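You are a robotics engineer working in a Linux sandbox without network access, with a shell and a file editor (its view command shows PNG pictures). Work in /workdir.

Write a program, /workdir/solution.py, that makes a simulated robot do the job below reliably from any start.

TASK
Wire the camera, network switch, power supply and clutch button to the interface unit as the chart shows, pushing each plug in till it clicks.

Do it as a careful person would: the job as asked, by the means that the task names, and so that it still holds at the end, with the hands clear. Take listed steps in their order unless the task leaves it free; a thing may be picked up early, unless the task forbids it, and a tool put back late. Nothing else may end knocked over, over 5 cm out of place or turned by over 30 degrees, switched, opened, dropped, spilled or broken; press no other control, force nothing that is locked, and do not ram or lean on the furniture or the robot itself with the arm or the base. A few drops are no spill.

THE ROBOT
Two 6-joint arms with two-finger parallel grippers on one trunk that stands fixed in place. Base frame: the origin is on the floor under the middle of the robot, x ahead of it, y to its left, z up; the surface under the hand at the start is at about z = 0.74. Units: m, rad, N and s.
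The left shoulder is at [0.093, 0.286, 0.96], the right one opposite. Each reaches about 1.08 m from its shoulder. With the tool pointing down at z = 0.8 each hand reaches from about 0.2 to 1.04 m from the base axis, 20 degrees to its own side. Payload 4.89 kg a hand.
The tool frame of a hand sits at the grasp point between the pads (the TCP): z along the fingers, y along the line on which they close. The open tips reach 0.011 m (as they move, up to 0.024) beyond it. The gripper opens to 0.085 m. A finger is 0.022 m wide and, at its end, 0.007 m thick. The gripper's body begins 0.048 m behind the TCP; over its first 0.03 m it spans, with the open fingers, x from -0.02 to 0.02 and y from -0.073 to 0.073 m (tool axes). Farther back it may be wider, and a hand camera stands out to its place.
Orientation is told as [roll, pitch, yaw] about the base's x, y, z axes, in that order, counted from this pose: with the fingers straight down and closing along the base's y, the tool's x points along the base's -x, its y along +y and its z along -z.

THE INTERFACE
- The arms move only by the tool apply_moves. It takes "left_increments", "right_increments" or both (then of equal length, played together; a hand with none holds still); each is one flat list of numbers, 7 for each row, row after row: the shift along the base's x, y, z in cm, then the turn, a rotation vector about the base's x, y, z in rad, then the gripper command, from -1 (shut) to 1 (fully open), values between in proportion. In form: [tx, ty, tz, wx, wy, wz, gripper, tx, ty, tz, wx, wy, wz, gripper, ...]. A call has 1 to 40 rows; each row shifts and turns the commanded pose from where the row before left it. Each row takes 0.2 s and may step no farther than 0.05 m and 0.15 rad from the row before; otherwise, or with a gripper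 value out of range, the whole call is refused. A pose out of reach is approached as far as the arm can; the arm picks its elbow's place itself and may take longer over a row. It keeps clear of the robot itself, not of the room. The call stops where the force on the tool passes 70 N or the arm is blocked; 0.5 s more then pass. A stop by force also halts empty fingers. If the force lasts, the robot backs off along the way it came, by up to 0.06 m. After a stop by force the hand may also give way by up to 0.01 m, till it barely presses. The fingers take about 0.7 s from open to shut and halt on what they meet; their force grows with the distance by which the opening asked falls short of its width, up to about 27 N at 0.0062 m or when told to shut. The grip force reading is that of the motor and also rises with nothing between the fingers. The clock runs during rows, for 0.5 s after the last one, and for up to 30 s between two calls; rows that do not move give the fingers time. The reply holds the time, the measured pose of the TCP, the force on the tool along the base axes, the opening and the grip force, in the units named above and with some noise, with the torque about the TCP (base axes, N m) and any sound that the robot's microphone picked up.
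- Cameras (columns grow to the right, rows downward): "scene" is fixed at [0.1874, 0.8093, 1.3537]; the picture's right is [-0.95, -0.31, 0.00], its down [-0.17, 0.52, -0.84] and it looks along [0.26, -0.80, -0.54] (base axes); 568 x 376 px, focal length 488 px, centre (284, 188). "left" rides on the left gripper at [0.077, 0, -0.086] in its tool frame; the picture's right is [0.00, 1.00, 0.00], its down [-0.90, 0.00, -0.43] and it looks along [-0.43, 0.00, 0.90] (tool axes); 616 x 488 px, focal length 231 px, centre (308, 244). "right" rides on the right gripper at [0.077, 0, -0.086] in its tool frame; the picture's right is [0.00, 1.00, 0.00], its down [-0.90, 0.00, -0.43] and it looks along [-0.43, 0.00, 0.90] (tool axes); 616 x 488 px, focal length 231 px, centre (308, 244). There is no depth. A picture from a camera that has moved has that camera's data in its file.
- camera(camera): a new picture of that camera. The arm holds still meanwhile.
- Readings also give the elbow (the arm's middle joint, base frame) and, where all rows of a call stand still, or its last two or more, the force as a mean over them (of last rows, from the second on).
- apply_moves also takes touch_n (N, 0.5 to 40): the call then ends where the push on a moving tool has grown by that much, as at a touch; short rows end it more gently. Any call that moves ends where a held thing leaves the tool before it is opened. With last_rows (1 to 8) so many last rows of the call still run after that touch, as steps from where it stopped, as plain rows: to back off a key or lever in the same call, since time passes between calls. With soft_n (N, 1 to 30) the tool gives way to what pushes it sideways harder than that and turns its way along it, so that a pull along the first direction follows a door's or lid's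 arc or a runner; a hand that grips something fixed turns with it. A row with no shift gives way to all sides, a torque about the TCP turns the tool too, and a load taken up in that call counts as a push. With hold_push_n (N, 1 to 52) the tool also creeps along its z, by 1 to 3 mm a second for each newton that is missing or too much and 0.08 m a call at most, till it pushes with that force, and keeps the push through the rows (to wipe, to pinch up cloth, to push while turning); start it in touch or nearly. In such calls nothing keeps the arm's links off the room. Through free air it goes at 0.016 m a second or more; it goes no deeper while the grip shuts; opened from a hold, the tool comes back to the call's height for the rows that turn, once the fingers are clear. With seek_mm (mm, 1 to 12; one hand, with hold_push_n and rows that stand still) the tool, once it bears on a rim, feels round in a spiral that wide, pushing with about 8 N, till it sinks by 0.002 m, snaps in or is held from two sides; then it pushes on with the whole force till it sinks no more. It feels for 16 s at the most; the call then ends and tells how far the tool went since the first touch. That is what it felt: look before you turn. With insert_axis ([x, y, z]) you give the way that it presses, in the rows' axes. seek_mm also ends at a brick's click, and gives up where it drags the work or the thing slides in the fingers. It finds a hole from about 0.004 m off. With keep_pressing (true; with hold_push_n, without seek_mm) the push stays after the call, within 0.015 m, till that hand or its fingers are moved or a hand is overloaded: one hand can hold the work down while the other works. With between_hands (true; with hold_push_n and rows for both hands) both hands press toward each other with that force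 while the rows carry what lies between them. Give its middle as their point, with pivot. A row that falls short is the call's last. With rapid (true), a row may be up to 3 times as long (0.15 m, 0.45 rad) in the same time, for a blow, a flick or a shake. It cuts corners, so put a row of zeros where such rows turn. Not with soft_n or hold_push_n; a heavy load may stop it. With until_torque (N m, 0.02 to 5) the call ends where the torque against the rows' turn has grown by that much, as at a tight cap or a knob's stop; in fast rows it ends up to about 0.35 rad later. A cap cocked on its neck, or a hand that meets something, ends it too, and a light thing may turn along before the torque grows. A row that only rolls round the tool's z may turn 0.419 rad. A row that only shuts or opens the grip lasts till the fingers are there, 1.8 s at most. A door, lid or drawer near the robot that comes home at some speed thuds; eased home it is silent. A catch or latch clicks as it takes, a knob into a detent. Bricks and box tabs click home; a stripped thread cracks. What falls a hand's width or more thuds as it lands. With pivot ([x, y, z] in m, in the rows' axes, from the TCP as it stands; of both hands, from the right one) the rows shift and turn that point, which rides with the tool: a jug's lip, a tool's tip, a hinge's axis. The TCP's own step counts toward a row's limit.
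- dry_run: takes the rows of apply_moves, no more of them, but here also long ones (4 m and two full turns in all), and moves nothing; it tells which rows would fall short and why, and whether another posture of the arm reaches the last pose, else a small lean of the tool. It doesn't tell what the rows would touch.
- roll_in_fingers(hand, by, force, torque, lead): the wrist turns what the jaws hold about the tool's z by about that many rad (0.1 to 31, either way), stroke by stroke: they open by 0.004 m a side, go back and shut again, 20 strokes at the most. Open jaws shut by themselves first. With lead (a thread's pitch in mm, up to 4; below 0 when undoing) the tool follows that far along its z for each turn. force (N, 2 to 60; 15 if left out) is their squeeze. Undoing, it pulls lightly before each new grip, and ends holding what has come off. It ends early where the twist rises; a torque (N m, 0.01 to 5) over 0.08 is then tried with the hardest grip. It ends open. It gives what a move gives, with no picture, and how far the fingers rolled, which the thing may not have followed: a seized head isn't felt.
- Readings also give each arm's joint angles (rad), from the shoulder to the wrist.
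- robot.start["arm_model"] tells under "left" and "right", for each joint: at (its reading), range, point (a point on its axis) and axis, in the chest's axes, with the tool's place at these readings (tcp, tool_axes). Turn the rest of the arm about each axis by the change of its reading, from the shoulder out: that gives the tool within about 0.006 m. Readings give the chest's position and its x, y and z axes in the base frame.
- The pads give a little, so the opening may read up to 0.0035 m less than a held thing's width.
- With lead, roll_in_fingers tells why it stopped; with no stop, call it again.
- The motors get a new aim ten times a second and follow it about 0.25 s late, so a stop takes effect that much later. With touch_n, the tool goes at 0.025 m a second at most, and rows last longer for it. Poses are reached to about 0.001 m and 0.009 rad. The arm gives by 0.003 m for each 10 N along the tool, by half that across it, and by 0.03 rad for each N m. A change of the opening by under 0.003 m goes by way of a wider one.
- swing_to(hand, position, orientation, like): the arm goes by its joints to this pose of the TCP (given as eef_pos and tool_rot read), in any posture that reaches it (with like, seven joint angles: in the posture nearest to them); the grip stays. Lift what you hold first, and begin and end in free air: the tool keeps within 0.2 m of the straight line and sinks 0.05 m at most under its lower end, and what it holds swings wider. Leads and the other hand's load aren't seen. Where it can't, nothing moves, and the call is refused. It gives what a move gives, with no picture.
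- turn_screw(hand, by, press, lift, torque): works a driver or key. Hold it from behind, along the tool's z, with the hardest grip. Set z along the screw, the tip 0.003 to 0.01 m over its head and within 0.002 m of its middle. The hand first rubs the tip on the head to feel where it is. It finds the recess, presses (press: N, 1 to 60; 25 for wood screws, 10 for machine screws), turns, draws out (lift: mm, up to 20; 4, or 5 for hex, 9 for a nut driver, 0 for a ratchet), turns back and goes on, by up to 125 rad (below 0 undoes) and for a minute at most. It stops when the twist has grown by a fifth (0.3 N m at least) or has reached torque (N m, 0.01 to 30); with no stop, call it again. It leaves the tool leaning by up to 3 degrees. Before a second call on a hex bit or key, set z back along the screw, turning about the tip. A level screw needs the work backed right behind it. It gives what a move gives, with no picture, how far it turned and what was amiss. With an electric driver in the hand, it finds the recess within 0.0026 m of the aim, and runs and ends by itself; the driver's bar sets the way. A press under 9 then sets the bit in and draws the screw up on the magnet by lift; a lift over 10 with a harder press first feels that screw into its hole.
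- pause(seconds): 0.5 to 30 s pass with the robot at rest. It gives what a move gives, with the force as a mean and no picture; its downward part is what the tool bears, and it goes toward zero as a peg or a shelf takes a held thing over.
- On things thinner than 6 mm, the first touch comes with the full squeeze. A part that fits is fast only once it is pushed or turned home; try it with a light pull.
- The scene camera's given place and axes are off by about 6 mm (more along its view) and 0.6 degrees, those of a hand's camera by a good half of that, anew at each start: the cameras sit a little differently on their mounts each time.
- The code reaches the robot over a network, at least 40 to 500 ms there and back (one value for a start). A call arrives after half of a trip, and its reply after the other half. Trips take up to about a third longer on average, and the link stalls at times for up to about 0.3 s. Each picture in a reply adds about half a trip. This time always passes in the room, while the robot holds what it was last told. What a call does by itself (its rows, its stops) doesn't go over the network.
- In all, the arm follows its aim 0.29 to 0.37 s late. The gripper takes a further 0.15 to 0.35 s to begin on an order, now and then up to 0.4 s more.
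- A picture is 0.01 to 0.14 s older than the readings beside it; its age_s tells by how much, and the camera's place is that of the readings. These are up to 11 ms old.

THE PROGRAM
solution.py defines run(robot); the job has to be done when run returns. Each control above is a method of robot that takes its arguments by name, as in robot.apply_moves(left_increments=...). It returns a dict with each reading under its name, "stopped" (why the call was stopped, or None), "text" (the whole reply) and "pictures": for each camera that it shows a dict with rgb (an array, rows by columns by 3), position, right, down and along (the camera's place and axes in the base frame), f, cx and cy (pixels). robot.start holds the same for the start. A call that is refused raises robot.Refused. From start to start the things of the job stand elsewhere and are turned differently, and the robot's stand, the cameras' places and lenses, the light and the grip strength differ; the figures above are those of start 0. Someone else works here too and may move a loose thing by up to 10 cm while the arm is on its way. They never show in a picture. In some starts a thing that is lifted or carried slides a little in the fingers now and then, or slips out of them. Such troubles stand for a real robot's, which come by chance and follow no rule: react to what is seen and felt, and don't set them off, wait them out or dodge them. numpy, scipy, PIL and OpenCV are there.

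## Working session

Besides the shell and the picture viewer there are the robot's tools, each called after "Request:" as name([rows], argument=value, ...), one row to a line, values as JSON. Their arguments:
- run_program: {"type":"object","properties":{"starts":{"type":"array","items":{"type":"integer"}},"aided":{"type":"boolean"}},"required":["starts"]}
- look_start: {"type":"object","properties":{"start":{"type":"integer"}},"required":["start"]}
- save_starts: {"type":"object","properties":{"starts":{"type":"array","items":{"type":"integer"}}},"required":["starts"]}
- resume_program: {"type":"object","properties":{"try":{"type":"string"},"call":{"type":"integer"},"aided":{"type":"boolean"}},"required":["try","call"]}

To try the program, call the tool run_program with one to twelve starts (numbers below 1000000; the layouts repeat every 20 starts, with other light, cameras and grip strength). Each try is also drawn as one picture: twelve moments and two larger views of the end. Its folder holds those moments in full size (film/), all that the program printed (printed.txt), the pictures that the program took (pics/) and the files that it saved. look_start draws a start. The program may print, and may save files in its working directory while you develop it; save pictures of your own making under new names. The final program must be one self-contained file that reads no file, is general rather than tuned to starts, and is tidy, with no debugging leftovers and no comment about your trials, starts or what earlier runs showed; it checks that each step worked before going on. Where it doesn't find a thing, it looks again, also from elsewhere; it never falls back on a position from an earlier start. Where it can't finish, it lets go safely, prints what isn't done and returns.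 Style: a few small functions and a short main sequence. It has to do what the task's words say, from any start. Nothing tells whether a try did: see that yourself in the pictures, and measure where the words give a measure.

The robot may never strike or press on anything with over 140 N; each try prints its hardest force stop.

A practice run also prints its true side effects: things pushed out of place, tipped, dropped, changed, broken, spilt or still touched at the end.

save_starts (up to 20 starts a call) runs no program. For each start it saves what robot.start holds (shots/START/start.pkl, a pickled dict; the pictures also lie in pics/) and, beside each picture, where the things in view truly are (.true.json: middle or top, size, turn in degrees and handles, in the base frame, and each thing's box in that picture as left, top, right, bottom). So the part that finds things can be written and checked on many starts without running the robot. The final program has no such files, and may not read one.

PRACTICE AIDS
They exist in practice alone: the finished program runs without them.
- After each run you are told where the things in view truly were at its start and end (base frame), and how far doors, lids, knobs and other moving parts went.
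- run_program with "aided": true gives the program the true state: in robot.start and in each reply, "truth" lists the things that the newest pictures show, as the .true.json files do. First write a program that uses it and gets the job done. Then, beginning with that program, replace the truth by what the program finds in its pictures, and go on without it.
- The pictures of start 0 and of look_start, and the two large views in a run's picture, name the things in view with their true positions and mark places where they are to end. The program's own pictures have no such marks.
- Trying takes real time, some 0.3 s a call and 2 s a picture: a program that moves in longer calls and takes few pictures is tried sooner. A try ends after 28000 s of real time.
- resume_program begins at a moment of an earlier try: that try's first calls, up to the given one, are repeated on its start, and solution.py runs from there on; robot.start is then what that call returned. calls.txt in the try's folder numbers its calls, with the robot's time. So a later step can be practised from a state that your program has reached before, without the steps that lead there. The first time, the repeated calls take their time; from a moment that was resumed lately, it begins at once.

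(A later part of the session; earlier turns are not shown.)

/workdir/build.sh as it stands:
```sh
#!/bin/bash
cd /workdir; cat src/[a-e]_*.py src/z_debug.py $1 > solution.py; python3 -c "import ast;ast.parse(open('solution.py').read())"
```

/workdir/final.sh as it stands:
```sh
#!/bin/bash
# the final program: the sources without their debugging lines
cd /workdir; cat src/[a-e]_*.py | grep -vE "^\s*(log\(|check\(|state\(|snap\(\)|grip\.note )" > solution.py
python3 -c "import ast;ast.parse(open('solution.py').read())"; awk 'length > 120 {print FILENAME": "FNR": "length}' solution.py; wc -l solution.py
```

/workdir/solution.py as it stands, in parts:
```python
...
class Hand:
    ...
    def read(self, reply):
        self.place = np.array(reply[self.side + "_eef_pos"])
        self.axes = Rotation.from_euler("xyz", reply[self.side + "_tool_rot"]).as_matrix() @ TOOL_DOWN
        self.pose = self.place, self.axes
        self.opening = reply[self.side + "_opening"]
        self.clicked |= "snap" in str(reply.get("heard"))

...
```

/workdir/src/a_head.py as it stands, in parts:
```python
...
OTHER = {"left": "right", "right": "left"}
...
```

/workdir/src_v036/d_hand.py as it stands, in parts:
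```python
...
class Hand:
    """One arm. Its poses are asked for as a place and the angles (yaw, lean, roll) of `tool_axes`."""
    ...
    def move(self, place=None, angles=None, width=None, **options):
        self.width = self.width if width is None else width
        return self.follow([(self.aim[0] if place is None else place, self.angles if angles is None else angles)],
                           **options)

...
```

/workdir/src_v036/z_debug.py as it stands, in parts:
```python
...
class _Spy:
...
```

View /workdir/runs/038_start240/film.png

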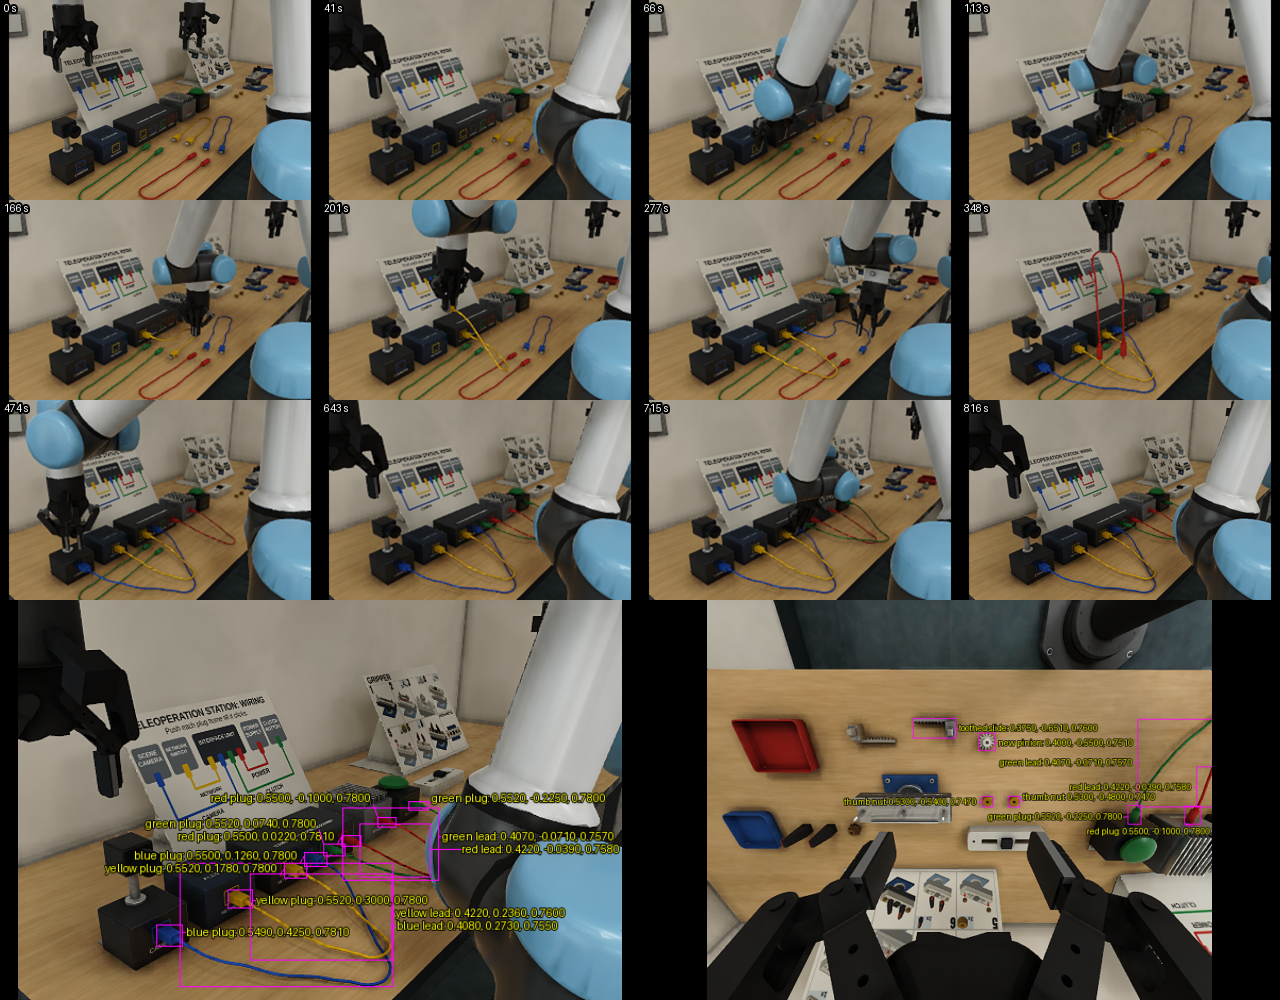

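```bash
cd /workdir && rm -rf src_v038 && cp -r src src_v038 && ./final.sh && grep -nE "log\(|check\(|state\(|snap\(\)|\.note|open\(|pickle|truth|DEBUG|import " solution.py; python3 -m pyflakes solution.py 2>&1 | head; python3 - <<'E'
import ast,re
src=open('/workdir/solution.py').read(); t=ast.parse(src)
names=[n.name for n in ast.walk(t) if isinstance(n,(ast.FunctionDef,ast.ClassDef))]
names+=[x.id for n in t.body if isinstance(n,ast.Assign) for tg in n.targets for x in ast.walk(tg) if isinstance(x,ast.Name)]
print('used once:',[n for n in names if len(re.findall(r'\b'+n+r'\b',src))<2])
for f in ast.walk(t):
    if isinstance(f,ast.FunctionDef):
        st={x.id for x in ast.walk(f) if isinstance(x,ast.Name) and isinstance(x.ctx,ast.Store)}|{a.arg for a in f.args.args}
        ld={x.id for x in ast.walk(f) if isinstance(x,ast.Name) and isinstance(x.ctx,ast.Load)}
        if st-ld-{'_','self'}: print(f.name,st-ld)
print(sorted(((f.end_lineno-f.lineno+1,f.name) for f in ast.walk(t) if isinstance(f,ast.FunctionDef)),reverse=True)[:6])
E
grep -n "#" solution.py | cut -c1-150
```

```text
1091 solution.py
7:from functools import cached_property
8:from itertools import chain, islice, product
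10:import cv2
11:import numpy as np
12:from scipy import ndimage
13:from scipy.optimize import least_squares
14:from scipy.spatial import cKDTree
15:from scipy.spatial.transform import Rotation
python3.13: No module named pyflakes
used once: []
[(25, 'adjust'), (23, 'find_plugs'), (22, 'locate_sockets'), (20, 'reels'), (19, 'frame_pixel'), (18, 'wire')]
21:APRON = 0.285                     # depth of the table in front of the devices
22:FRAME_HALF = (0.014, 0.0115)      # a socket's coloured frame, to the middle of its line
23:UNIT_PITCH = 0.052                # between the sockets of the interface unit
24:UNIT_ORDER = ("red", "green", "blue", "yellow")     # its sockets, toward +y
26:BODY, RELIEF, THICK = 0.030, 0.010, 0.014           # a plug: lengths of body and strain relief, height
27:TAIL = 0.045                      # the cable bends from this far behind the front of a plug's body
28:WIDTH = {"blue": 0.018, "yellow": 0.018, "red": 0.014, "green": 0.014}     # 0.014 wide is round
29:PIN = {"blue": 0.009, "yellow": 0.013, "red": 0.010, "green": 0.014}       # length of the metal end
30:LENGTH = {"blue": 0.64, "yellow": 0.515, "red": 0.515, "green": 0.64}      # of the whole lead
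31:WOOD = np.array([190.0, 145.0, 85.0])               # pictures are balanced to give the table this colour
32:FINGER_TIP, FINGER_HALF, FINGER_THICK = 0.0235, 0.0115, 0.007     # reach beyond the TCP, half width, thickness
33:PAD_BACK = 0.018                  # the pads' middle goes this far behind the front of a plug's body
34:TRAVEL_Z = TABLE_Z + 0.16         # the fingers pass over leads and plugs at this height of the TCP
36:SEEN_GAP = (0.001, 0.004)         # how far out a seated plug may seem, before and after it is pressed in again
37:ATTEMPTS, ROUNDS = 10, 4          # goes at one lead in a round, and rounds over all leads
39:# How far a plug may be from where it is expected: along and about its axes (ahead, left, up).
143:# ---------------------------------------------------------------- sockets
257:# ---------------------------------------------------------------- plugs
264:        self.view, self.match = view, 0.0      # the view that it was fitted to, and how well, from 0 to 1
416:# ---------------------------------------------------------------- hands
559:# ---------------------------------------------------------------- the bench
706:# ---------------------------------------------------------------- freeing a plug
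738:    farthest = 0.17 if bench.anchors(plug.colour) else 0.09      # a grip farther along would swing the other end about
796:        if loose < 0.26:      # so short an end stands out stiffly from the fingers, and is swung round with them
830:                hand.let_go(grip.width + 0.02 * pinched)      # a bent cable would wedge in a narrow gap
845:# ---------------------------------------------------------------- plugging in
```

Request:
run_program(starts=[300,301,302,303,304,305,306,307,308,309,310,311], aided=false)

```text
start 300: the program ran to its end; ended at 686 s after 313 calls; force stops 0; side effects: none; picture: runs/039_start300/film.png
truly, at the start (base frame, m): blue lead middle [0.416, -0.094, 0.743]; blue plug middle [0.387, 0.067, 0.747], turned 19.0 degrees; blue plug middle [0.339, 0.05, 0.747], turned 19.0 degrees; yellow lead middle [0.495, -0.057, 0.743]; yellow plug middle [0.499, 0.078, 0.747], turned 9.0 degrees; yellow plug middle [0.449, 0.071, 0.747], turned 9.0 degrees; red lead middle [0.376, 0.28, 0.743]; red plug middle [0.391, 0.147, 0.747], turned 176.0 degrees; red plug middle [0.341, 0.151, 0.747], turned 176.0 degrees; green lead middle [0.5, 0.353, 0.743]; green plug middle [0.539, 0.191, 0.747], turned -175.0 degrees; green plug middle [0.489, 0.187, 0.747], turned -175.0 degrees; wiring chart middle [0.837, 0.067, 0.873], turned -84.0 degrees
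truly, at the end (base frame, m): blue lead middle [0.408, 0.27, 0.755]; blue plug middle [0.549, 0.126, 0.78], turned -90.0 degrees; blue plug middle [0.549, 0.425, 0.781], turned -89.0 degrees; yellow lead middle [0.422, 0.24, 0.76]; yellow plug middle [0.552, 0.178, 0.78], turned -90.0 degrees; yellow plug middle [0.552, 0.3, 0.78], turned -90.0 degrees; red lead middle [0.422, -0.038, 0.759]; red plug middle [0.549, 0.022, 0.781], turned -91.0 degrees; red plug middle [0.55, -0.1, 0.78], turned -90.0 degrees; green lead middle [0.407, -0.065, 0.756]; green plug middle [0.552, 0.074, 0.78], turned -90.0 degrees; green plug middle [0.552, -0.225, 0.78], turned -90.0 degrees; toothed slide middle [0.375, -0.651, 0.76], turned -90.0 degrees; new pinion middle [0.4, -0.55, 0.751], turned -90.0 degrees; thumb nut middle [0.53, -0.54, 0.747], turned -90.0 degrees; thumb nut middle [0.53, -0.48, 0.747], turned -90.0 degrees

start 301: the program ran to its end; ended at 588 s after 308 calls; force stops 0; side effects: none; picture: runs/039_start301/film.png
truly, at the start (base frame, m): blue lead middle [0.33, -0.316, 0.743]; blue plug middle [0.321, -0.153, 0.747], turned 12.0 degrees; blue plug middle [0.272, -0.163, 0.747], turned 12.0 degrees; yellow lead middle [0.453, -0.258, 0.743]; yellow plug middle [0.463, -0.123, 0.747], turned 6.0 degrees; yellow plug middle [0.413, -0.128, 0.747], turned 6.0 degrees; red lead middle [0.257, 0.122, 0.743]; red plug middle [0.316, 0.003, 0.747], turned -164.0 degrees; red plug middle [0.268, -0.011, 0.747], turned -164.0 degrees; green lead middle [0.322, 0.149, 0.743]; green plug middle [0.412, 0.01, 0.747], turned -156.0 degrees; green plug middle [0.366, -0.011, 0.747], turned -156.0 degrees; light switch rocker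 middle [0.935, 0.25, 1.123], turned to 7.0 degrees (shut -7.0, open 7.0); wiring chart middle [0.783, -0.171, 0.873], turned -92.0 degrees
truly, at the end (base frame, m): blue lead middle [0.357, 0.171, 0.756]; blue plug middle [0.499, 0.026, 0.78], turned -90.0 degrees; blue plug middle [0.499, 0.324, 0.781], turned -88.0 degrees; yellow lead middle [0.372, 0.137, 0.758]; yellow plug middle [0.501, 0.078, 0.78], turned -90.0 degrees; yellow plug middle [0.501, 0.2, 0.78], turned -90.0 degrees; red lead middle [0.374, -0.131, 0.759]; red plug middle [0.5, -0.078, 0.78], turned -90.0 degrees; red plug middle [0.5, -0.2, 0.78], turned -91.0 degrees; green lead middle [0.357, -0.175, 0.761]; green plug middle [0.502, -0.325, 0.78], turned 89.0 degrees; green plug middle [0.502, -0.026, 0.78], turned 90.0 degrees; thumb nut middle [0.48, -0.58, 0.747], turned -90.0 degrees; thumb nut middle [0.48, -0.64, 0.747], turned -90.0 degrees; new pinion middle [0.35, -0.65, 0.751], turned -90.0 degrees; gear cover middle [0.58, -0.59, 0.76], turned -90.0 degrees
truly, parts that move: light switch rocker turns from -7 (shut) to 7 (open) degrees: 7 at the start, 7 to 7 on the way, 7 at the end

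start 302: the program ran to its end; ended at 567 s after 309 calls; force stops 0; side effects: none; picture: runs/039_start302/film.png
truly, at the start (base frame, m): blue lead middle [0.484, -0.334, 0.743]; blue plug middle [0.427, -0.18, 0.747], turned 28.0 degrees; blue plug middle [0.384, -0.206, 0.747], turned 30.0 degrees; yellow lead middle [0.473, -0.318, 0.745]; yellow plug middle [0.572, -0.225, 0.747], turned -33.0 degrees; yellow plug middle [0.531, -0.195, 0.747], turned -37.0 degrees; red lead middle [0.425, 0.108, 0.743]; red plug middle [0.423, -0.025, 0.747], turned 169.0 degrees; red plug middle [0.374, -0.015, 0.747], turned 168.0 degrees; green lead middle [0.568, 0.072, 0.743]; green plug middle [0.55, -0.097, 0.747], turned 146.0 degrees; green plug middle [0.509, -0.068, 0.747], turned 146.0 degrees; wiring chart middle [0.878, -0.285, 0.873], turned -95.0 degrees; thumb nut middle [0.58, -0.68, 0.747], turned -90.0 degrees; gear cover middle [0.68, -0.69, 0.76], turned -90.0 degrees
truly, at the end (base frame, m): blue lead middle [0.458, 0.073, 0.754]; blue plug middle [0.599, -0.074, 0.78], turned -90.0 degrees; blue plug middle [0.599, 0.225, 0.78], turned -90.0 degrees; yellow lead middle [0.472, 0.041, 0.76]; yellow plug middle [0.601, -0.022, 0.78], turned -90.0 degrees; yellow plug middle [0.601, 0.1, 0.78], turned -90.0 degrees; red lead middle [0.472, -0.233, 0.758]; red plug middle [0.6, -0.178, 0.78], turned -90.0 degrees; red plug middle [0.6, -0.3, 0.78], turned -90.0 degrees; green lead middle [0.459, -0.291, 0.757]; green plug middle [0.602, -0.126, 0.78], turned -90.0 degrees; green plug middle [0.602, -0.425, 0.78], turned -90.0 degrees; new pinion middle [0.45, -0.75, 0.751], turned -90.0 degrees; thumb nut middle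 [0.58, -0.68, 0.747], turned -90.0 degrees; thumb nut middle [0.58, -0.74, 0.747], turned -90.0 degrees; toothed slide middle [0.425, -0.851, 0.76], turned -90.0 degrees

start 303: the program ran to its end; ended at 541 s after 297 calls; force stops 0; side effects: none; picture: runs/039_start303/film.png
truly, at the start (base frame, m): blue lead middle [0.309, -0.261, 0.743]; blue plug middle [0.341, -0.101, 0.747], turned -3.0 degrees; blue plug middle [0.291, -0.099, 0.747], turned -3.0 degrees; yellow lead middle [0.374, -0.14, 0.743]; yellow plug middle [0.389, -0.028, 0.747], turned -26.0 degrees; yellow plug middle [0.344, -0.006, 0.747], turned -26.0 degrees; red lead middle [0.291, 0.229, 0.743]; red plug middle [0.309, 0.096, 0.747], turned 177.0 degrees; red plug middle [0.259, 0.099, 0.747], turned 177.0 degrees; green lead middle [0.391, 0.328, 0.743]; green plug middle [0.447, 0.171, 0.747], turned -169.0 degrees; green plug middle [0.397, 0.162, 0.747], turned -169.0 degrees; wiring chart middle [0.818, 0.023, 0.873], turned -88.0 degrees
truly, at the end (base frame, m): blue lead middle [0.358, 0.225, 0.753]; blue plug middle [0.499, 0.076, 0.78], turned -91.0 degrees; blue plug middle [0.499, 0.375, 0.78], turned -90.0 degrees; yellow lead middle [0.386, 0.15, 0.759]; yellow plug middle [0.501, 0.128, 0.78], turned -90.0 degrees; yellow plug middle [0.501, 0.25, 0.78], turned -90.0 degrees; red lead middle [0.372, -0.086, 0.762]; red plug middle [0.5, -0.15, 0.78], turned 90.0 degrees; red plug middle [0.5, -0.028, 0.78], turned 90.0 degrees; green lead middle [0.356, -0.12, 0.758]; green plug middle [0.502, 0.024, 0.78], turned -90.0 degrees; green plug middle [0.502, -0.275, 0.78], turned -90.0 degrees; thumb nut middle [0.48, -0.59, 0.747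], turned -90.0 degrees; new pinion middle [0.35, -0.6, 0.751], turned -90.0 degrees; thumb nut middle [0.48, -0.53, 0.747], turned -90.0 degrees; toothed slide middle [0.325, -0.701, 0.76], turned -90.0 degrees

start 304: the program ran to its end; ended at 574 s after 282 calls; force stops 0; side effects: none; picture: runs/039_start304/film.png
truly, at the start (base frame, m): blue lead middle [0.352, -0.326, 0.743]; blue plug middle [0.397, -0.17, 0.747], turned -7.0 degrees; blue plug middle [0.347, -0.163, 0.747], turned -7.0 degrees; yellow lead middle [0.521, -0.317, 0.743]; yellow plug middle [0.495, -0.181, 0.747], turned 36.0 degrees; yellow plug middle [0.454, -0.21, 0.747], turned 36.0 degrees; red lead middle [0.463, 0.225, 0.743]; red plug middle [0.512, 0.101, 0.747], turned -169.0 degrees; red plug middle [0.463, 0.092, 0.747], turned -169.0 degrees; green lead middle [0.414, 0.073, 0.743]; green plug middle [0.509, -0.064, 0.747], turned -154.0 degrees; green plug middle [0.464, -0.086, 0.747], turned -154.0 degrees; light switch rocker middle [0.985, 0.15, 1.123], turned to 7.0 degrees (shut -7.0, open 7.0); wiring chart middle [0.838, -0.219, 0.873], turned -83.0 degrees
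truly, at the end (base frame, m): blue lead middle [0.408, 0.075, 0.755]; blue plug middle [0.549, -0.074, 0.78], turned -92.0 degrees; blue plug middle [0.549, 0.225, 0.78], turned -89.0 degrees; yellow lead middle [0.424, 0.049, 0.758]; yellow plug middle [0.551, -0.022, 0.78], turned -90.0 degrees; yellow plug middle [0.551, 0.099, 0.78], turned -89.0 degrees; red lead middle [0.422, -0.24, 0.76]; red plug middle [0.549, -0.178, 0.781], turned -90.0 degrees; red plug middle [0.55, -0.3, 0.78], turned -90.0 degrees; green lead middle [0.407, -0.272, 0.755]; green plug middle [0.552, -0.126, 0.78], turned -90.0 degrees; green plug middle [0.552, -0.425, 0.78], turned -90.0 degrees; thumb nut middle [0.53, -0.68, 0.747], turned -90.0 degrees; new pinion middle [0.4, -0.75, 0.751], turned -90.0 degrees; thumb nut middle [0.53, -0.74, 0.747], turned -90.0 degrees; gear cover middle [0.63, -0.69, 0.76], turned -90.0 degrees
truly, parts that move: light switch rocker turns from -7 (shut) to 7 (open) degrees: 7 at the start, 7 to 7 on the way, 7 at the end

start 305: the program ran to its end; ended at 639 s after 352 calls; force stops 0; side effects: none; picture: runs/039_start305/film.png
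truly, at the start (base frame, m): blue lead middle [0.366, -0.222, 0.743]; blue plug middle [0.425, -0.069, 0.747], turned -12.0 degrees; blue plug middle [0.376, -0.059, 0.747], turned -12.0 degrees; yellow lead middle [0.557, -0.173, 0.743]; yellow plug middle [0.541, -0.037, 0.747], turned 22.0 degrees; yellow plug middle [0.494, -0.056, 0.747], turned 22.0 degrees; red lead middle [0.377, 0.229, 0.743]; red plug middle [0.414, 0.1, 0.747], turned -175.0 degrees; red plug middle [0.364, 0.095, 0.747], turned -175.0 degrees; green lead middle [0.446, 0.396, 0.743]; green plug middle [0.558, 0.274, 0.747], turned -146.0 degrees; green plug middle [0.516, 0.246, 0.747], turned -146.0 degrees; wiring chart middle [0.912, 0.025, 0.873], turned -91.0 degrees
truly, at the end (base frame, m): blue lead middle [0.459, 0.275, 0.753]; blue plug middle [0.599, 0.127, 0.78], turned -92.0 degrees; blue plug middle [0.599, 0.424, 0.78], turned -89.0 degrees; yellow lead middle [0.489, 0.233, 0.761]; yellow plug middle [0.601, 0.178, 0.78], turned -90.0 degrees; yellow plug middle [0.601, 0.3, 0.78], turned -90.0 degrees; red lead middle [0.472, -0.033, 0.758]; red plug middle [0.599, 0.022, 0.781], turned -91.0 degrees; red plug middle [0.6, -0.1, 0.78], turned -90.0 degrees; green lead middle [0.457, -0.072, 0.756]; green plug middle [0.602, 0.074, 0.78], turned -90.0 degrees; green plug middle [0.602, -0.225, 0.779], turned -90.0 degrees; toothed slide middle [0.425, -0.651, 0.76], turned -90.0 degrees; new pinion middle [0.45, -0.55, 0.751], turned -90.0 degrees; thumb nut middle [0.58, -0.54, 0.747], turned -90.0 degrees; toothed slide middle [0.435, -0.769, 0.76], turned 90.0 degrees

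start 306: the program ran to its end; ended at 689 s after 365 calls; force stops 0; side effects: none; picture: runs/039_start306/film.png
truly, at the start (base frame, m): blue lead middle [0.284, -0.303, 0.743]; blue plug middle [0.346, -0.151, 0.747], turned -13.0 degrees; blue plug middle [0.297, -0.14, 0.747], turned -13.0 degrees; yellow lead middle [0.389, -0.251, 0.743]; yellow plug middle [0.467, -0.14, 0.747], turned -24.0 degrees; yellow plug middle [0.421, -0.12, 0.747], turned -24.0 degrees; red lead middle [0.238, 0.079, 0.738]; red plug middle [0.326, -0.021, 0.747], turned -148.0 degrees; red plug middle [0.283, -0.047, 0.747], turned -148.0 degrees; green lead middle [0.367, 0.134, 0.743]; green plug middle [0.458, -0.006, 0.747], turned -156.0 degrees; green plug middle [0.412, -0.026, 0.747], turned -156.0 degrees; wiring chart middle [0.78, -0.158, 0.873], turned -90.0 degrees; thumb nut middle [0.48, -0.68, 0.747], turned -90.0 degrees; gear cover middle [0.58, -0.69, 0.76], turned -90.0 degrees
truly, at the end (base frame, m): blue lead middle [0.358, 0.076, 0.758]; blue plug middle [0.499, 0.225, 0.78], turned 91.0 degrees; blue plug middle [0.499, -0.074, 0.78], turned 90.0 degrees; yellow lead middle [0.372, 0.039, 0.758]; yellow plug middle [0.501, -0.022, 0.78], turned -90.0 degrees; yellow plug middle [0.501, 0.1, 0.78], turned -90.0 degrees; red lead middle [0.372, -0.241, 0.761]; red plug middle [0.499, -0.178, 0.781], turned -90.0 degrees; red plug middle [0.5, -0.3, 0.78], turned -90.0 degrees; green lead middle [0.357, -0.271, 0.756]; green plug middle [0.502, -0.126, 0.78], turned -90.0 degrees; green plug middle [0.502, -0.425, 0.78], turned -90.0 degrees; thumb nut middle [0.48, -0.68, 0.747], turned -90.0 degrees; thumb nut middle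 [0.48, -0.74, 0.747], turned -90.0 degrees; gear cover middle [0.58, -0.69, 0.76], turned -90.0 degrees; new pinion middle [0.35, -0.75, 0.751], turned -90.0 degrees

start 307: the program ran to its end; ended at 656 s after 343 calls; force stops 0; side effects: none; picture: runs/039_start307/film.png
truly, at the start (base frame, m): blue lead middle [0.381, -0.268, 0.743]; blue plug middle [0.352, -0.107, 0.747], turned 19.0 degrees; blue plug middle [0.305, -0.124, 0.747], turned 19.0 degrees; yellow lead middle [0.331, -0.153, 0.747]; yellow plug middle [0.414, -0.049, 0.747], turned -28.0 degrees; yellow plug middle [0.369, -0.025, 0.747], turned -28.0 degrees; red lead middle [0.261, 0.273, 0.743]; red plug middle [0.314, 0.15, 0.747], turned -167.0 degrees; red plug middle [0.265, 0.139, 0.747], turned -167.0 degrees; green lead middle [0.458, 0.314, 0.743]; green plug middle [0.489, 0.152, 0.747], turned -178.0 degrees; green plug middle [0.439, 0.15, 0.747], turned -178.0 degrees; wiring chart middle [0.764, 0.028, 0.873], turned -88.0 degrees
truly, at the end (base frame, m): blue lead middle [0.358, 0.22, 0.755]; blue plug middle [0.499, 0.076, 0.78], turned -90.0 degrees; blue plug middle [0.499, 0.374, 0.78], turned -89.0 degrees; yellow lead middle [0.372, 0.193, 0.764]; yellow plug middle [0.501, 0.128, 0.78], turned -91.0 degrees; yellow plug middle [0.501, 0.25, 0.78], turned -90.0 degrees; red lead middle [0.372, -0.092, 0.765]; red plug middle [0.499, -0.15, 0.781], turned 90.0 degrees; red plug middle [0.5, -0.028, 0.78], turned 89.0 degrees; green lead middle [0.358, -0.121, 0.755]; green plug middle [0.502, 0.024, 0.78], turned -90.0 degrees; green plug middle [0.502, -0.275, 0.78], turned -90.0 degrees; thumb nut middle [0.48, -0.59, 0.747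], turned -90.0 degrees; new pinion middle [0.35, -0.6, 0.751], turned -90.0 degrees; thumb nut middle [0.48, -0.53, 0.747], turned -90.0 degrees; toothed slide middle [0.325, -0.701, 0.76], turned -90.0 degrees

start 308: the program ran to its end; ended at 523 s after 295 calls; force stops 0; side effects: none; picture: runs/039_start308/film.png
truly, at the start (base frame, m): blue lead middle [0.29, -0.259, 0.743]; blue plug middle [0.348, -0.106, 0.747], turned -12.0 degrees; blue plug middle [0.299, -0.096, 0.747], turned -12.0 degrees; yellow lead middle [0.46, -0.09, 0.743]; yellow plug middle [0.476, 0.044, 0.747], turned 4.0 degrees; yellow plug middle [0.426, 0.041, 0.747], turned 4.0 degrees; red lead middle [0.268, 0.226, 0.743]; red plug middle [0.34, 0.113, 0.747], turned -158.0 degrees; red plug middle [0.293, 0.094, 0.747], turned -158.0 degrees; green lead middle [0.399, 0.344, 0.743]; green plug middle [0.484, 0.202, 0.747], turned -158.0 degrees; green plug middle [0.437, 0.183, 0.747], turned -158.0 degrees; wiring chart middle [0.783, -0.089, 0.873], turned -96.0 degrees; gear cover middle [0.58, -0.54, 0.76], turned -90.0 degrees
truly, at the end (base frame, m): blue lead middle [0.358, 0.224, 0.754]; blue plug middle [0.499, 0.076, 0.78], turned -91.0 degrees; blue plug middle [0.499, 0.375, 0.78], turned -89.0 degrees; yellow lead middle [0.372, 0.19, 0.761]; yellow plug middle [0.501, 0.128, 0.78], turned -91.0 degrees; yellow plug middle [0.502, 0.25, 0.78], turned -90.0 degrees; red lead middle [0.372, -0.093, 0.763]; red plug middle [0.5, -0.15, 0.779], turned 90.0 degrees; red plug middle [0.5, -0.028, 0.78], turned 90.0 degrees; green lead middle [0.357, -0.122, 0.755]; green plug middle [0.502, 0.024, 0.78], turned -90.0 degrees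; green plug middle [0.502, -0.275, 0.78], turned -90.0 degrees; thumb nut middle [0.48, -0.59, 0.747], turned -90.0 degrees; new pinion middle [0.35, -0.6, 0.751], turned -90.0 degrees; thumb nut middle [0.48, -0.53, 0.747], turned -90.0 degrees; toothed slide middle [0.325, -0.701, 0.76], turned -90.0 degrees

start 309: the program ran to its end; ended at 606 s after 326 calls; force stops 0; side effects: none; picture: runs/039_start309/film.png
truly, at the start (base frame, m): blue lead middle [0.372, -0.302, 0.743]; blue plug middle [0.376, -0.139, 0.747], turned 8.0 degrees; blue plug middle [0.326, -0.146, 0.747], turned 8.0 degrees; yellow lead middle [0.469, -0.38, 0.743]; yellow plug middle [0.516, -0.253, 0.747], turned -10.0 degrees; yellow plug middle [0.467, -0.244, 0.747], turned -10.0 degrees; red lead middle [0.367, 0.155, 0.743]; red plug middle [0.388, 0.023, 0.747], turned 178.0 degrees; red plug middle [0.338, 0.024, 0.747], turned 178.0 degrees; green lead middle [0.491, 0.181, 0.743]; green plug middle [0.524, 0.014, 0.747], turned 166.0 degrees; green plug middle [0.475, 0.026, 0.747], turned 166.0 degrees; thumb nut middle [0.53, -0.68, 0.747], turned -90.0 degrees; wiring chart middle [0.853, -0.114, 0.873], turned -95.0 degrees; gear cover middle [0.63, -0.69, 0.76], turned -90.0 degrees
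truly, at the end (base frame, m): blue lead middle [0.408, 0.074, 0.754]; blue plug middle [0.548, -0.074, 0.779], turned -91.0 degrees; blue plug middle [0.549, 0.225, 0.781], turned -90.0 degrees; yellow lead middle [0.422, 0.033, 0.759]; yellow plug middle [0.551, -0.022, 0.78], turned -90.0 degrees; yellow plug middle [0.551, 0.1, 0.78], turned -90.0 degrees; red lead middle [0.422, -0.241, 0.757]; red plug middle [0.55, -0.178, 0.78], turned -90.0 degrees; red plug middle [0.55, -0.3, 0.779], turned -89.0 degrees; green lead middle [0.407, -0.282, 0.756]; green plug middle [0.552, -0.126, 0.78], turned -90.0 degrees; green plug middle [0.552, -0.425, 0.78], turned -90.0 degrees; thumb nut middle [0.53, -0.68, 0.747], turned -90.0 degrees; new pinion middle [0.4, -0.75, 0.751], turned -90.0 degrees; thumb nut middle [0.53, -0.74, 0.747], turned -90.0 degrees; gear cover middle [0.63, -0.69, 0.76], turned -90.0 degrees

start 310: the program ran to its end; ended at 666 s after 351 calls; force stops 0; side effects: none; picture: runs/039_start310/film.png
truly, at the start (base frame, m): blue lead middle [0.383, -0.303, 0.743]; blue plug middle [0.438, -0.149, 0.747], turned -17.0 degrees; blue plug middle [0.389, -0.14, 0.747], turned -9.0 degrees; yellow lead middle [0.474, -0.259, 0.743]; yellow plug middle [0.548, -0.14, 0.747], turned -26.0 degrees; yellow plug middle [0.491, -0.128, 0.747], turned -21.0 degrees; red lead middle [0.396, 0.117, 0.743]; red plug middle [0.409, -0.016, 0.747], turned 175.0 degrees; red plug middle [0.36, -0.012, 0.747], turned 175.0 degrees; green lead middle [0.51, 0.236, 0.743]; green plug middle [0.546, 0.074, 0.747], turned -176.0 degrees; green plug middle [0.496, 0.07, 0.747], turned -176.0 degrees
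truly, at the end (base frame, m): blue lead middle [0.458, 0.118, 0.754]; blue plug middle [0.599, -0.024, 0.779], turned -90.0 degrees; blue plug middle [0.599, 0.275, 0.78], turned -90.0 degrees; yellow lead middle [0.473, 0.092, 0.757]; yellow plug middle [0.601, 0.028, 0.78], turned -90.0 degrees; yellow plug middle [0.601, 0.15, 0.78], turned -90.0 degrees; red lead middle [0.472, -0.191, 0.76]; red plug middle [0.6, -0.128, 0.781], turned -91.0 degrees; red plug middle [0.6, -0.25, 0.78], turned -90.0 degrees; green lead middle [0.457, -0.22, 0.756]; green plug middle [0.602, -0.076, 0.78], turned -90.0 degrees; green plug middle [0.602, -0.375, 0.78], turned -90.0 degrees; new pinion middle [0.45, -0.7, 0.751], turned -90.0 degrees; thumb nut middle [0.58, -0.63, 0.747], turned -90.0 degrees; toothed slide middle [0.425, -0.801, 0.76], turned -90.0 degrees; thumb nut middle [0.58, -0.69, 0.747], turned -90.0 degrees

start 311: the program ran to its end; ended at 726 s after 403 calls; force stops 0; side effects: none; picture: runs/039_start311/film.png
truly, at the start (base frame, m): blue lead middle [0.527, -0.259, 0.744]; blue plug middle [0.482, -0.101, 0.747], turned 17.0 degrees; blue plug middle [0.44, -0.123, 0.747], turned 26.0 degrees; yellow lead middle [0.544, -0.219, 0.743]; yellow plug middle [0.611, -0.104, 0.747], turned -13.0 degrees; yellow plug middle [0.565, -0.083, 0.747], turned -19.0 degrees; red lead middle [0.424, 0.147, 0.743]; red plug middle [0.483, 0.027, 0.747], turned -165.0 degrees; red plug middle [0.435, 0.014, 0.747], turned -165.0 degrees; green lead middle [0.563, 0.166, 0.743]; green plug middle [0.609, 0.007, 0.747], turned -173.0 degrees; green plug middle [0.559, 0.001, 0.747], turned -173.0 degrees
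truly, at the end (base frame, m): blue lead middle [0.507, 0.174, 0.756]; blue plug middle [0.649, 0.027, 0.78], turned -91.0 degrees; blue plug middle [0.65, 0.325, 0.78], turned -90.0 degrees; yellow lead middle [0.523, 0.13, 0.757]; yellow plug middle [0.651, 0.078, 0.78], turned -90.0 degrees; yellow plug middle [0.651, 0.2, 0.78], turned -89.0 degrees; red lead middle [0.522, -0.138, 0.759]; red plug middle [0.65, -0.078, 0.78], turned -90.0 degrees; red plug middle [0.65, -0.2, 0.78], turned -90.0 degrees; green lead middle [0.507, -0.167, 0.755]; green plug middle [0.65, -0.026, 0.78], turned -90.0 degrees; green plug middle [0.652, -0.325, 0.78], turned -90.0 degrees; new pinion middle [0.5, -0.65, 0.751], turned -90.0 degrees; toothed slide middle [0.475, -0.751, 0.76], turned -90.0 degrees; thumb nut middle [0.63, -0.58, 0.747], turned -90.0 degrees; thumb nut middle [0.63, -0.64, 0.747], turned -90.0 degrees
```

```bash
cd /workdir; for s in $(seq 300 311); do echo -n "$s: [$(cat runs/039_start$s/printed.txt | head -3)] "; done; echo; cmp solution.py runs/039_start311/solution.py && echo same; tail -75 runs/039_start311/calls.txt | cut -c1-220; ls runs/039_start311/pics | tail -12
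```

```text
300: [] 301: [] 302: [] 303: [] 304: [] 305: [] 306: [] 307: [] 308: [] 309: [] 310: [] 311: [] 
same
329 586.8 s camera
330 589.9 s apply_moves
331 590.0 s camera
332 590.4 s dry_run
333 594.9 s apply_moves
334 596.6 s apply_moves
335 596.7 s camera
336 597.9 s apply_moves
337 598.9 s apply_moves
338 601.4 s apply_moves
339 603.1 s apply_moves
340 604.6 s apply_moves
341 608.6 s apply_moves
342 609.9 s apply_moves
343 610.0 s camera
344 611.6 s apply_moves
345 612.6 s apply_moves
346 613.5 s apply_moves
347 614.4 s apply_moves
348 615.3 s apply_moves
349 617.2 s apply_moves
350 619.6 s apply_moves
351 621.6 s apply_moves
352 623.1 s apply_moves
353 624.2 s apply_moves
354 626.1 s apply_moves
355 626.2 s camera
356 631.5 s apply_moves
357 635.4 s apply_moves
358 635.5 s camera
359 637.1 s apply_moves
360 637.2 s camera
361 637.9 s dry_run
362 641.9 s apply_moves
363 644.2 s apply_moves
364 645.2 s apply_moves
365 647.6 s apply_moves
366 649.1 s apply_moves
367 650.2 s apply_moves
368 659.0 s apply_moves
369 666.3 s apply_moves
370 668.0 s apply_moves
371 669.5 s apply_moves
372 670.8 s apply_moves
373 676.5 s apply_moves
374 676.6 s camera
375 679.9 s apply_moves
376 680.0 s camera
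377 680.3 s dry_run
378 683.1 s apply_moves
379 684.8 s apply_moves
380 684.9 s camera
381 686.1 s apply_moves
382 687.0 s apply_moves
383 689.5 s apply_moves
384 691.1 s apply_moves
385 692.6 s apply_moves
386 696.0 s apply_moves
387 698.3 s apply_moves
388 698.4 s camera
389 699.6 s apply_moves
390 700.5 s apply_moves
391 702.5 s apply_moves
392 705.0 s apply_moves
393 706.8 s apply_moves
394 708.3 s apply_moves
395 709.4 s apply_moves
396 711.3 s apply_moves
397 711.4 s camera
398 714.2 s apply_moves
399 714.2 s camera
400 718.6 s apply_moves
401 722.3 s apply_moves
402 722.4 s camera
403 725.7 s apply_moves
425_right.json
425_right.png
429_right.json
429_right.png
437_right.json
437_right.png
447_right.json
447_right.png
449_right.json
449_right.png
452_left.json
452_left.png
```

View /workdir/runs/039_start311/film.png

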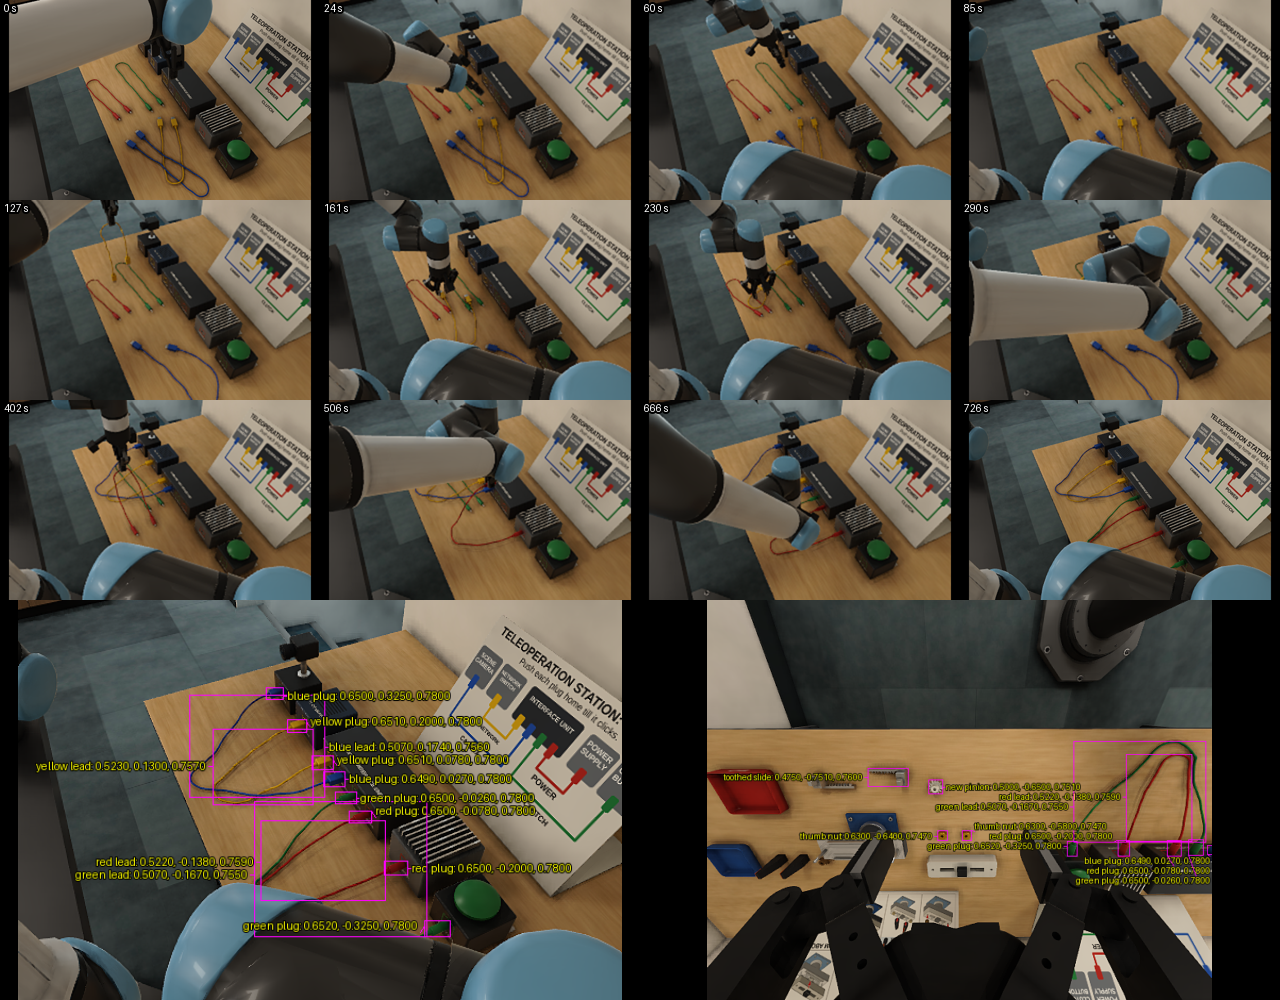

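```bash
cd /workdir && cp solution.py solution_v039.py && python3 tools/brief.py 037 | grep '^214'; sed -n 433,476p runs/037_start214/log.txt | cut -c1-200 | grep -v '?' | head -50; cat tools/pm.py; cat runs/039_start311/pics/449_right.json
```

```text
214 |Y: Pru21 ok Pd25 ok |B: L Pu33 ok Bd37 d Pd41 ok |R: L Pu49 ok Pd53 ok |G: L Pu61 ok Pd65 ok
#295 t612/1169 l n4 [0.6447, -0.0264, 0.7991] [0.007, -0.089, 0.002] F [-7.58, 1.75, 1.65] op 0.0137 {'hold_push_n': 18, 'seek_mm': 5, 'insert_axis': [1, 0, 0]} the left tool went since the first touc
depth [ 0.0139 -0.0002  0.0006] snap
#296 t614/1172 l n2 [0.6447, -0.0264, 0.7991] [0.007, -0.091, 0.002] F [-0.32, -0.12, 0.01] op 0.0251 
#297 t616/1173 l n4 [0.6399, -0.0264, 0.8485] [0.007, -0.091, 0.002] F [-0.3, 0.4, 0.1] op 0.0251 
#298 t617/1175 l n2 [0.6296, -0.0258, 0.899] [0.007, -0.091, 0.002] F [0.2, -0.9, -0.1] op 0.0251 
STATE 298 {'sockets': {('red', 'unit'): [0.66464, -0.07824, 0.78019], ('green', 'unit'): [0.6646, -0.02624, 0.78024], ('blue', 'unit'): [0.66473, 0.02573, 0.78013], ('yellow', 'unit'): [0.66461, 0.077
#299 t619/1176 l n5 [0.5444, 0.0016, 0.9602] [0.002, 0.0, 0.002] F [-0.73, 0.28, -0.14] op 0.0852 
#300 PIC64 left
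  bend [ 0.4649 -0.0371  0.747 ] -3.1000000000000014 0.0
===== found green 1 of 1
#301 t622/1182 l n5 [0.5176, -0.0363, 0.8803] [0.0, 0.2, 0.0] F [0.18, -0.49, -0.59] op 0.0852 
#302 PIC65 left
   grips 6
#303 t624/1185 l n1 [0.5063, -0.0363, 0.8987] [-0.002, 0.199, 0.0] F [-0.3, 0.0, 0.7] op 0.0852 
#304 t628/1189 l n17 [0.4182, 0.5988, 1.0494] [-0.002, 0.002, 0.002] F [-0.2, 0.5, 1.2] op 0.0852 
===== ('green', 'device') ('right', array([-1.8541,  0.1   ,  0.    ]))
#306 t633/1195 r n18 [0.4671, -0.0329, 0.8988] [-0.002, -0.108, -1.85] F [0.4, -0.6, 0.4] op 0.0254 
#307 t635/1197 r n5 [0.4672, -0.0327, 0.8144] [-0.003, -0.108, -1.85] F [0.31, 0.39, -0.49] op 0.0254 
#308 PIC66 right
#309 t637/1200 r n2 [0.4675, -0.0334, 0.7879] [-0.003, -0.108, -1.85] F [-0.8, 0.5, 0.3] op 0.0254 
#310 t638/1201 r n1 [0.4677, -0.0316, 0.7869] [-0.003, -0.108, -1.85] F [-0.8, -0.1, -0.4] op 0.0254 
#311 t640/1204 r n9 [0.469, -0.0327, 0.766] [-0.003, -0.108, -1.85] F [0.6, 0.9, 0.5] op 0.0254 {'touch_n': 4}
#312 t642/1208 r n2 [0.469, -0.0327, 0.7659] [-0.003, -0.108, -1.85] F [0.04, 0.05, 0.05] op 0.014 
 0.014
#313 t644/1213 r n4 [0.4707, -0.0336, 0.7963] [-0.003, -0.108, -1.85] F [-0.3, 0.3, 0.7] op 0.014 
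#314 t649/1230 r n20 [0.6021, -0.3243, 0.9412] [-0.009, -0.11, 0.003] F [-0.9, 0.7, 0.3] op 0.014 
#315 t652/1238 r n8 [0.6033, -0.3259, 0.7921] [-0.009, -0.11, 0.003] F [0.0, 0.2, -0.2] op 0.014 
#316 PIC67 right
slip [-0.0003  0.      0.0008] 0.012491292961544135
#317 t653/1244 r n2 [0.6278, -0.3267, 0.8005] [-0.009, -0.11, 0.003] F [0.1, 0.1, 0.3] op 0.014 
#318 t654/1246 r n1 [0.6267, -0.325, 0.7994] [0.003, -0.093, 0.002] F [0.3, 0.7, -0.9] op 0.014 
#319 t657/1252 r n6 [0.6365, -0.3251, 0.799] [0.004, -0.094, 0.002] F [1.2, -0.6, -0.4] op 0.014 {'touch_n': 6} stopped in row 6 (right hand): the force on the tool changed by as much as was asked; th
#320 t659/1259 r n9 [0.6452, -0.3251, 0.7991] [0.003, -0.089, 0.0] F [0.2, -0.8, -0.8] op 0.014 {'touch_n': 17} heard: snap stopped in row 8 (right hand): the force on the tool changed by as much as w
depth [0.0141 0.0001 0.0001] snap
#321 t661/1261 r n2 [0.6451, -0.3252, 0.7985] [0.007, -0.096, 0.0] F [-0.11, -0.06, 0.0] op 0.0255 
#322 t663/1262 r n4 [0.6403, -0.3257, 0.8475] [0.007, -0.096, 0.0] F [-0.1, 0.0, 0.5] op 0.0255 
#323 t664/1264 r n2 [0.631, -0.3241, 0.8997] [0.007, -0.098, 0.0] F [0.1, -0.2, 0.7] op 0.0255 
#324 t666/1266 r n6 [0.6945, -0.2481, 0.9721] [0.0, 0.192, 0.0] F [-0.35, 0.29, 0.47] op 0.0853 
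#325 PIC68 right
"""python3 tools/pm.py runprefix cols scale n1 n2 ...  -> v/a.png  (n = PIC number in log)"""
import sys, glob
sys.path.insert(0, '/workdir/tools')
from PIL import Image, ImageDraw
def pics(run):
    d = f'/workdir/runs/{run}'
    return [p for p in sorted(glob.glob(d + '/pics/*.png'), key=lambda p: int(p.split('/')[-1].split('_')[0])) if not p.split('/')[-1].startswith('000')]
if __name__ == '__main__':
    run, cols, scale = sys.argv[1], int(sys.argv[2]), float(sys.argv[3])
    P = pics(run); ims = []
    for a in sys.argv[4:]:
        crop = a.endswith('c'); n = int(a.rstrip('c'))
        im = Image.open(P[n - 1 if n > 0 else n]).convert('RGB')
        if crop: im = im.crop((154, 170, 462, 414))
        im = im.resize((int(616 * scale), int(488 * scale)), Image.LANCZOS)
        ImageDraw.Draw(im).text((4, 4), a, fill=(255, 255, 255)); ims.append(im)
    w, h = ims[0].size
    out = Image.new('RGB', (w * min(cols, len(ims)), h * ((len(ims) + cols - 1) // cols)))
    for k, im in enumerate(ims): out.paste(im, (w * (k % cols), h * (k // cols)))
    out.save('/workdir/v/a.png')
{"position": [0.6345, 0.0008, 1.0734], "right": [0.001, 1.0, -0.004], "down": [0.968, 0.0, 0.2506], "along": [0.2506, -0.0041, -0.968], "f": 231.4, "cx": 308.0, "cy": 244.0, "age_s": 0.033}
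```

```bash
cd /workdir && cat > exp/probe_latch.py <<'E'
def run(robot):
    spy = _T['robot'] = _Spy(robot)
    hands = {s: Hand(spy, s) for s in OTHER}
    hand = min(hands.values(), key=lambda h: h.opening)
    hand.width = 0
    def truth(tag):
        r = spy.camera(camera=hand.side)
        t = r['truth']; t = t['things'] if isinstance(t, dict) else t
        print(tag, hand.side, hand.place, hand.opening, [np.array(x['centre']) for x in t if x['name'] == 'green plug'], flush=True)
    print(str(robot.start.get('text'))[:900])
    truth('after click')
    grip_pose = hand.place.copy(), hand.angles.copy()
    hand.move(width=0.025, rest=1); truth('opened')
    hand.move(width=0, rest=1); truth('shut again')
    p0 = hand.place.copy()
    hand.move(p0 + 0.012 * X, step=0.002, touch_n=14); truth('pushed')
    p0 = hand.place.copy()
    for k in range(1, 22):
        hand.move(p0 - 0.0008 * k * X, step=0.002, rest=2)
        truth(f'pull {k}')
    for k in range(20, -6, -1):
        hand.move(p0 - 0.0008 * k * X, step=0.002, rest=2)
        truth(f'push {k}')
    hand.move(width=0.025, rest=1); truth('opened')
E
./build.sh exp/probe_latch.py
```

```text
(no output)
```

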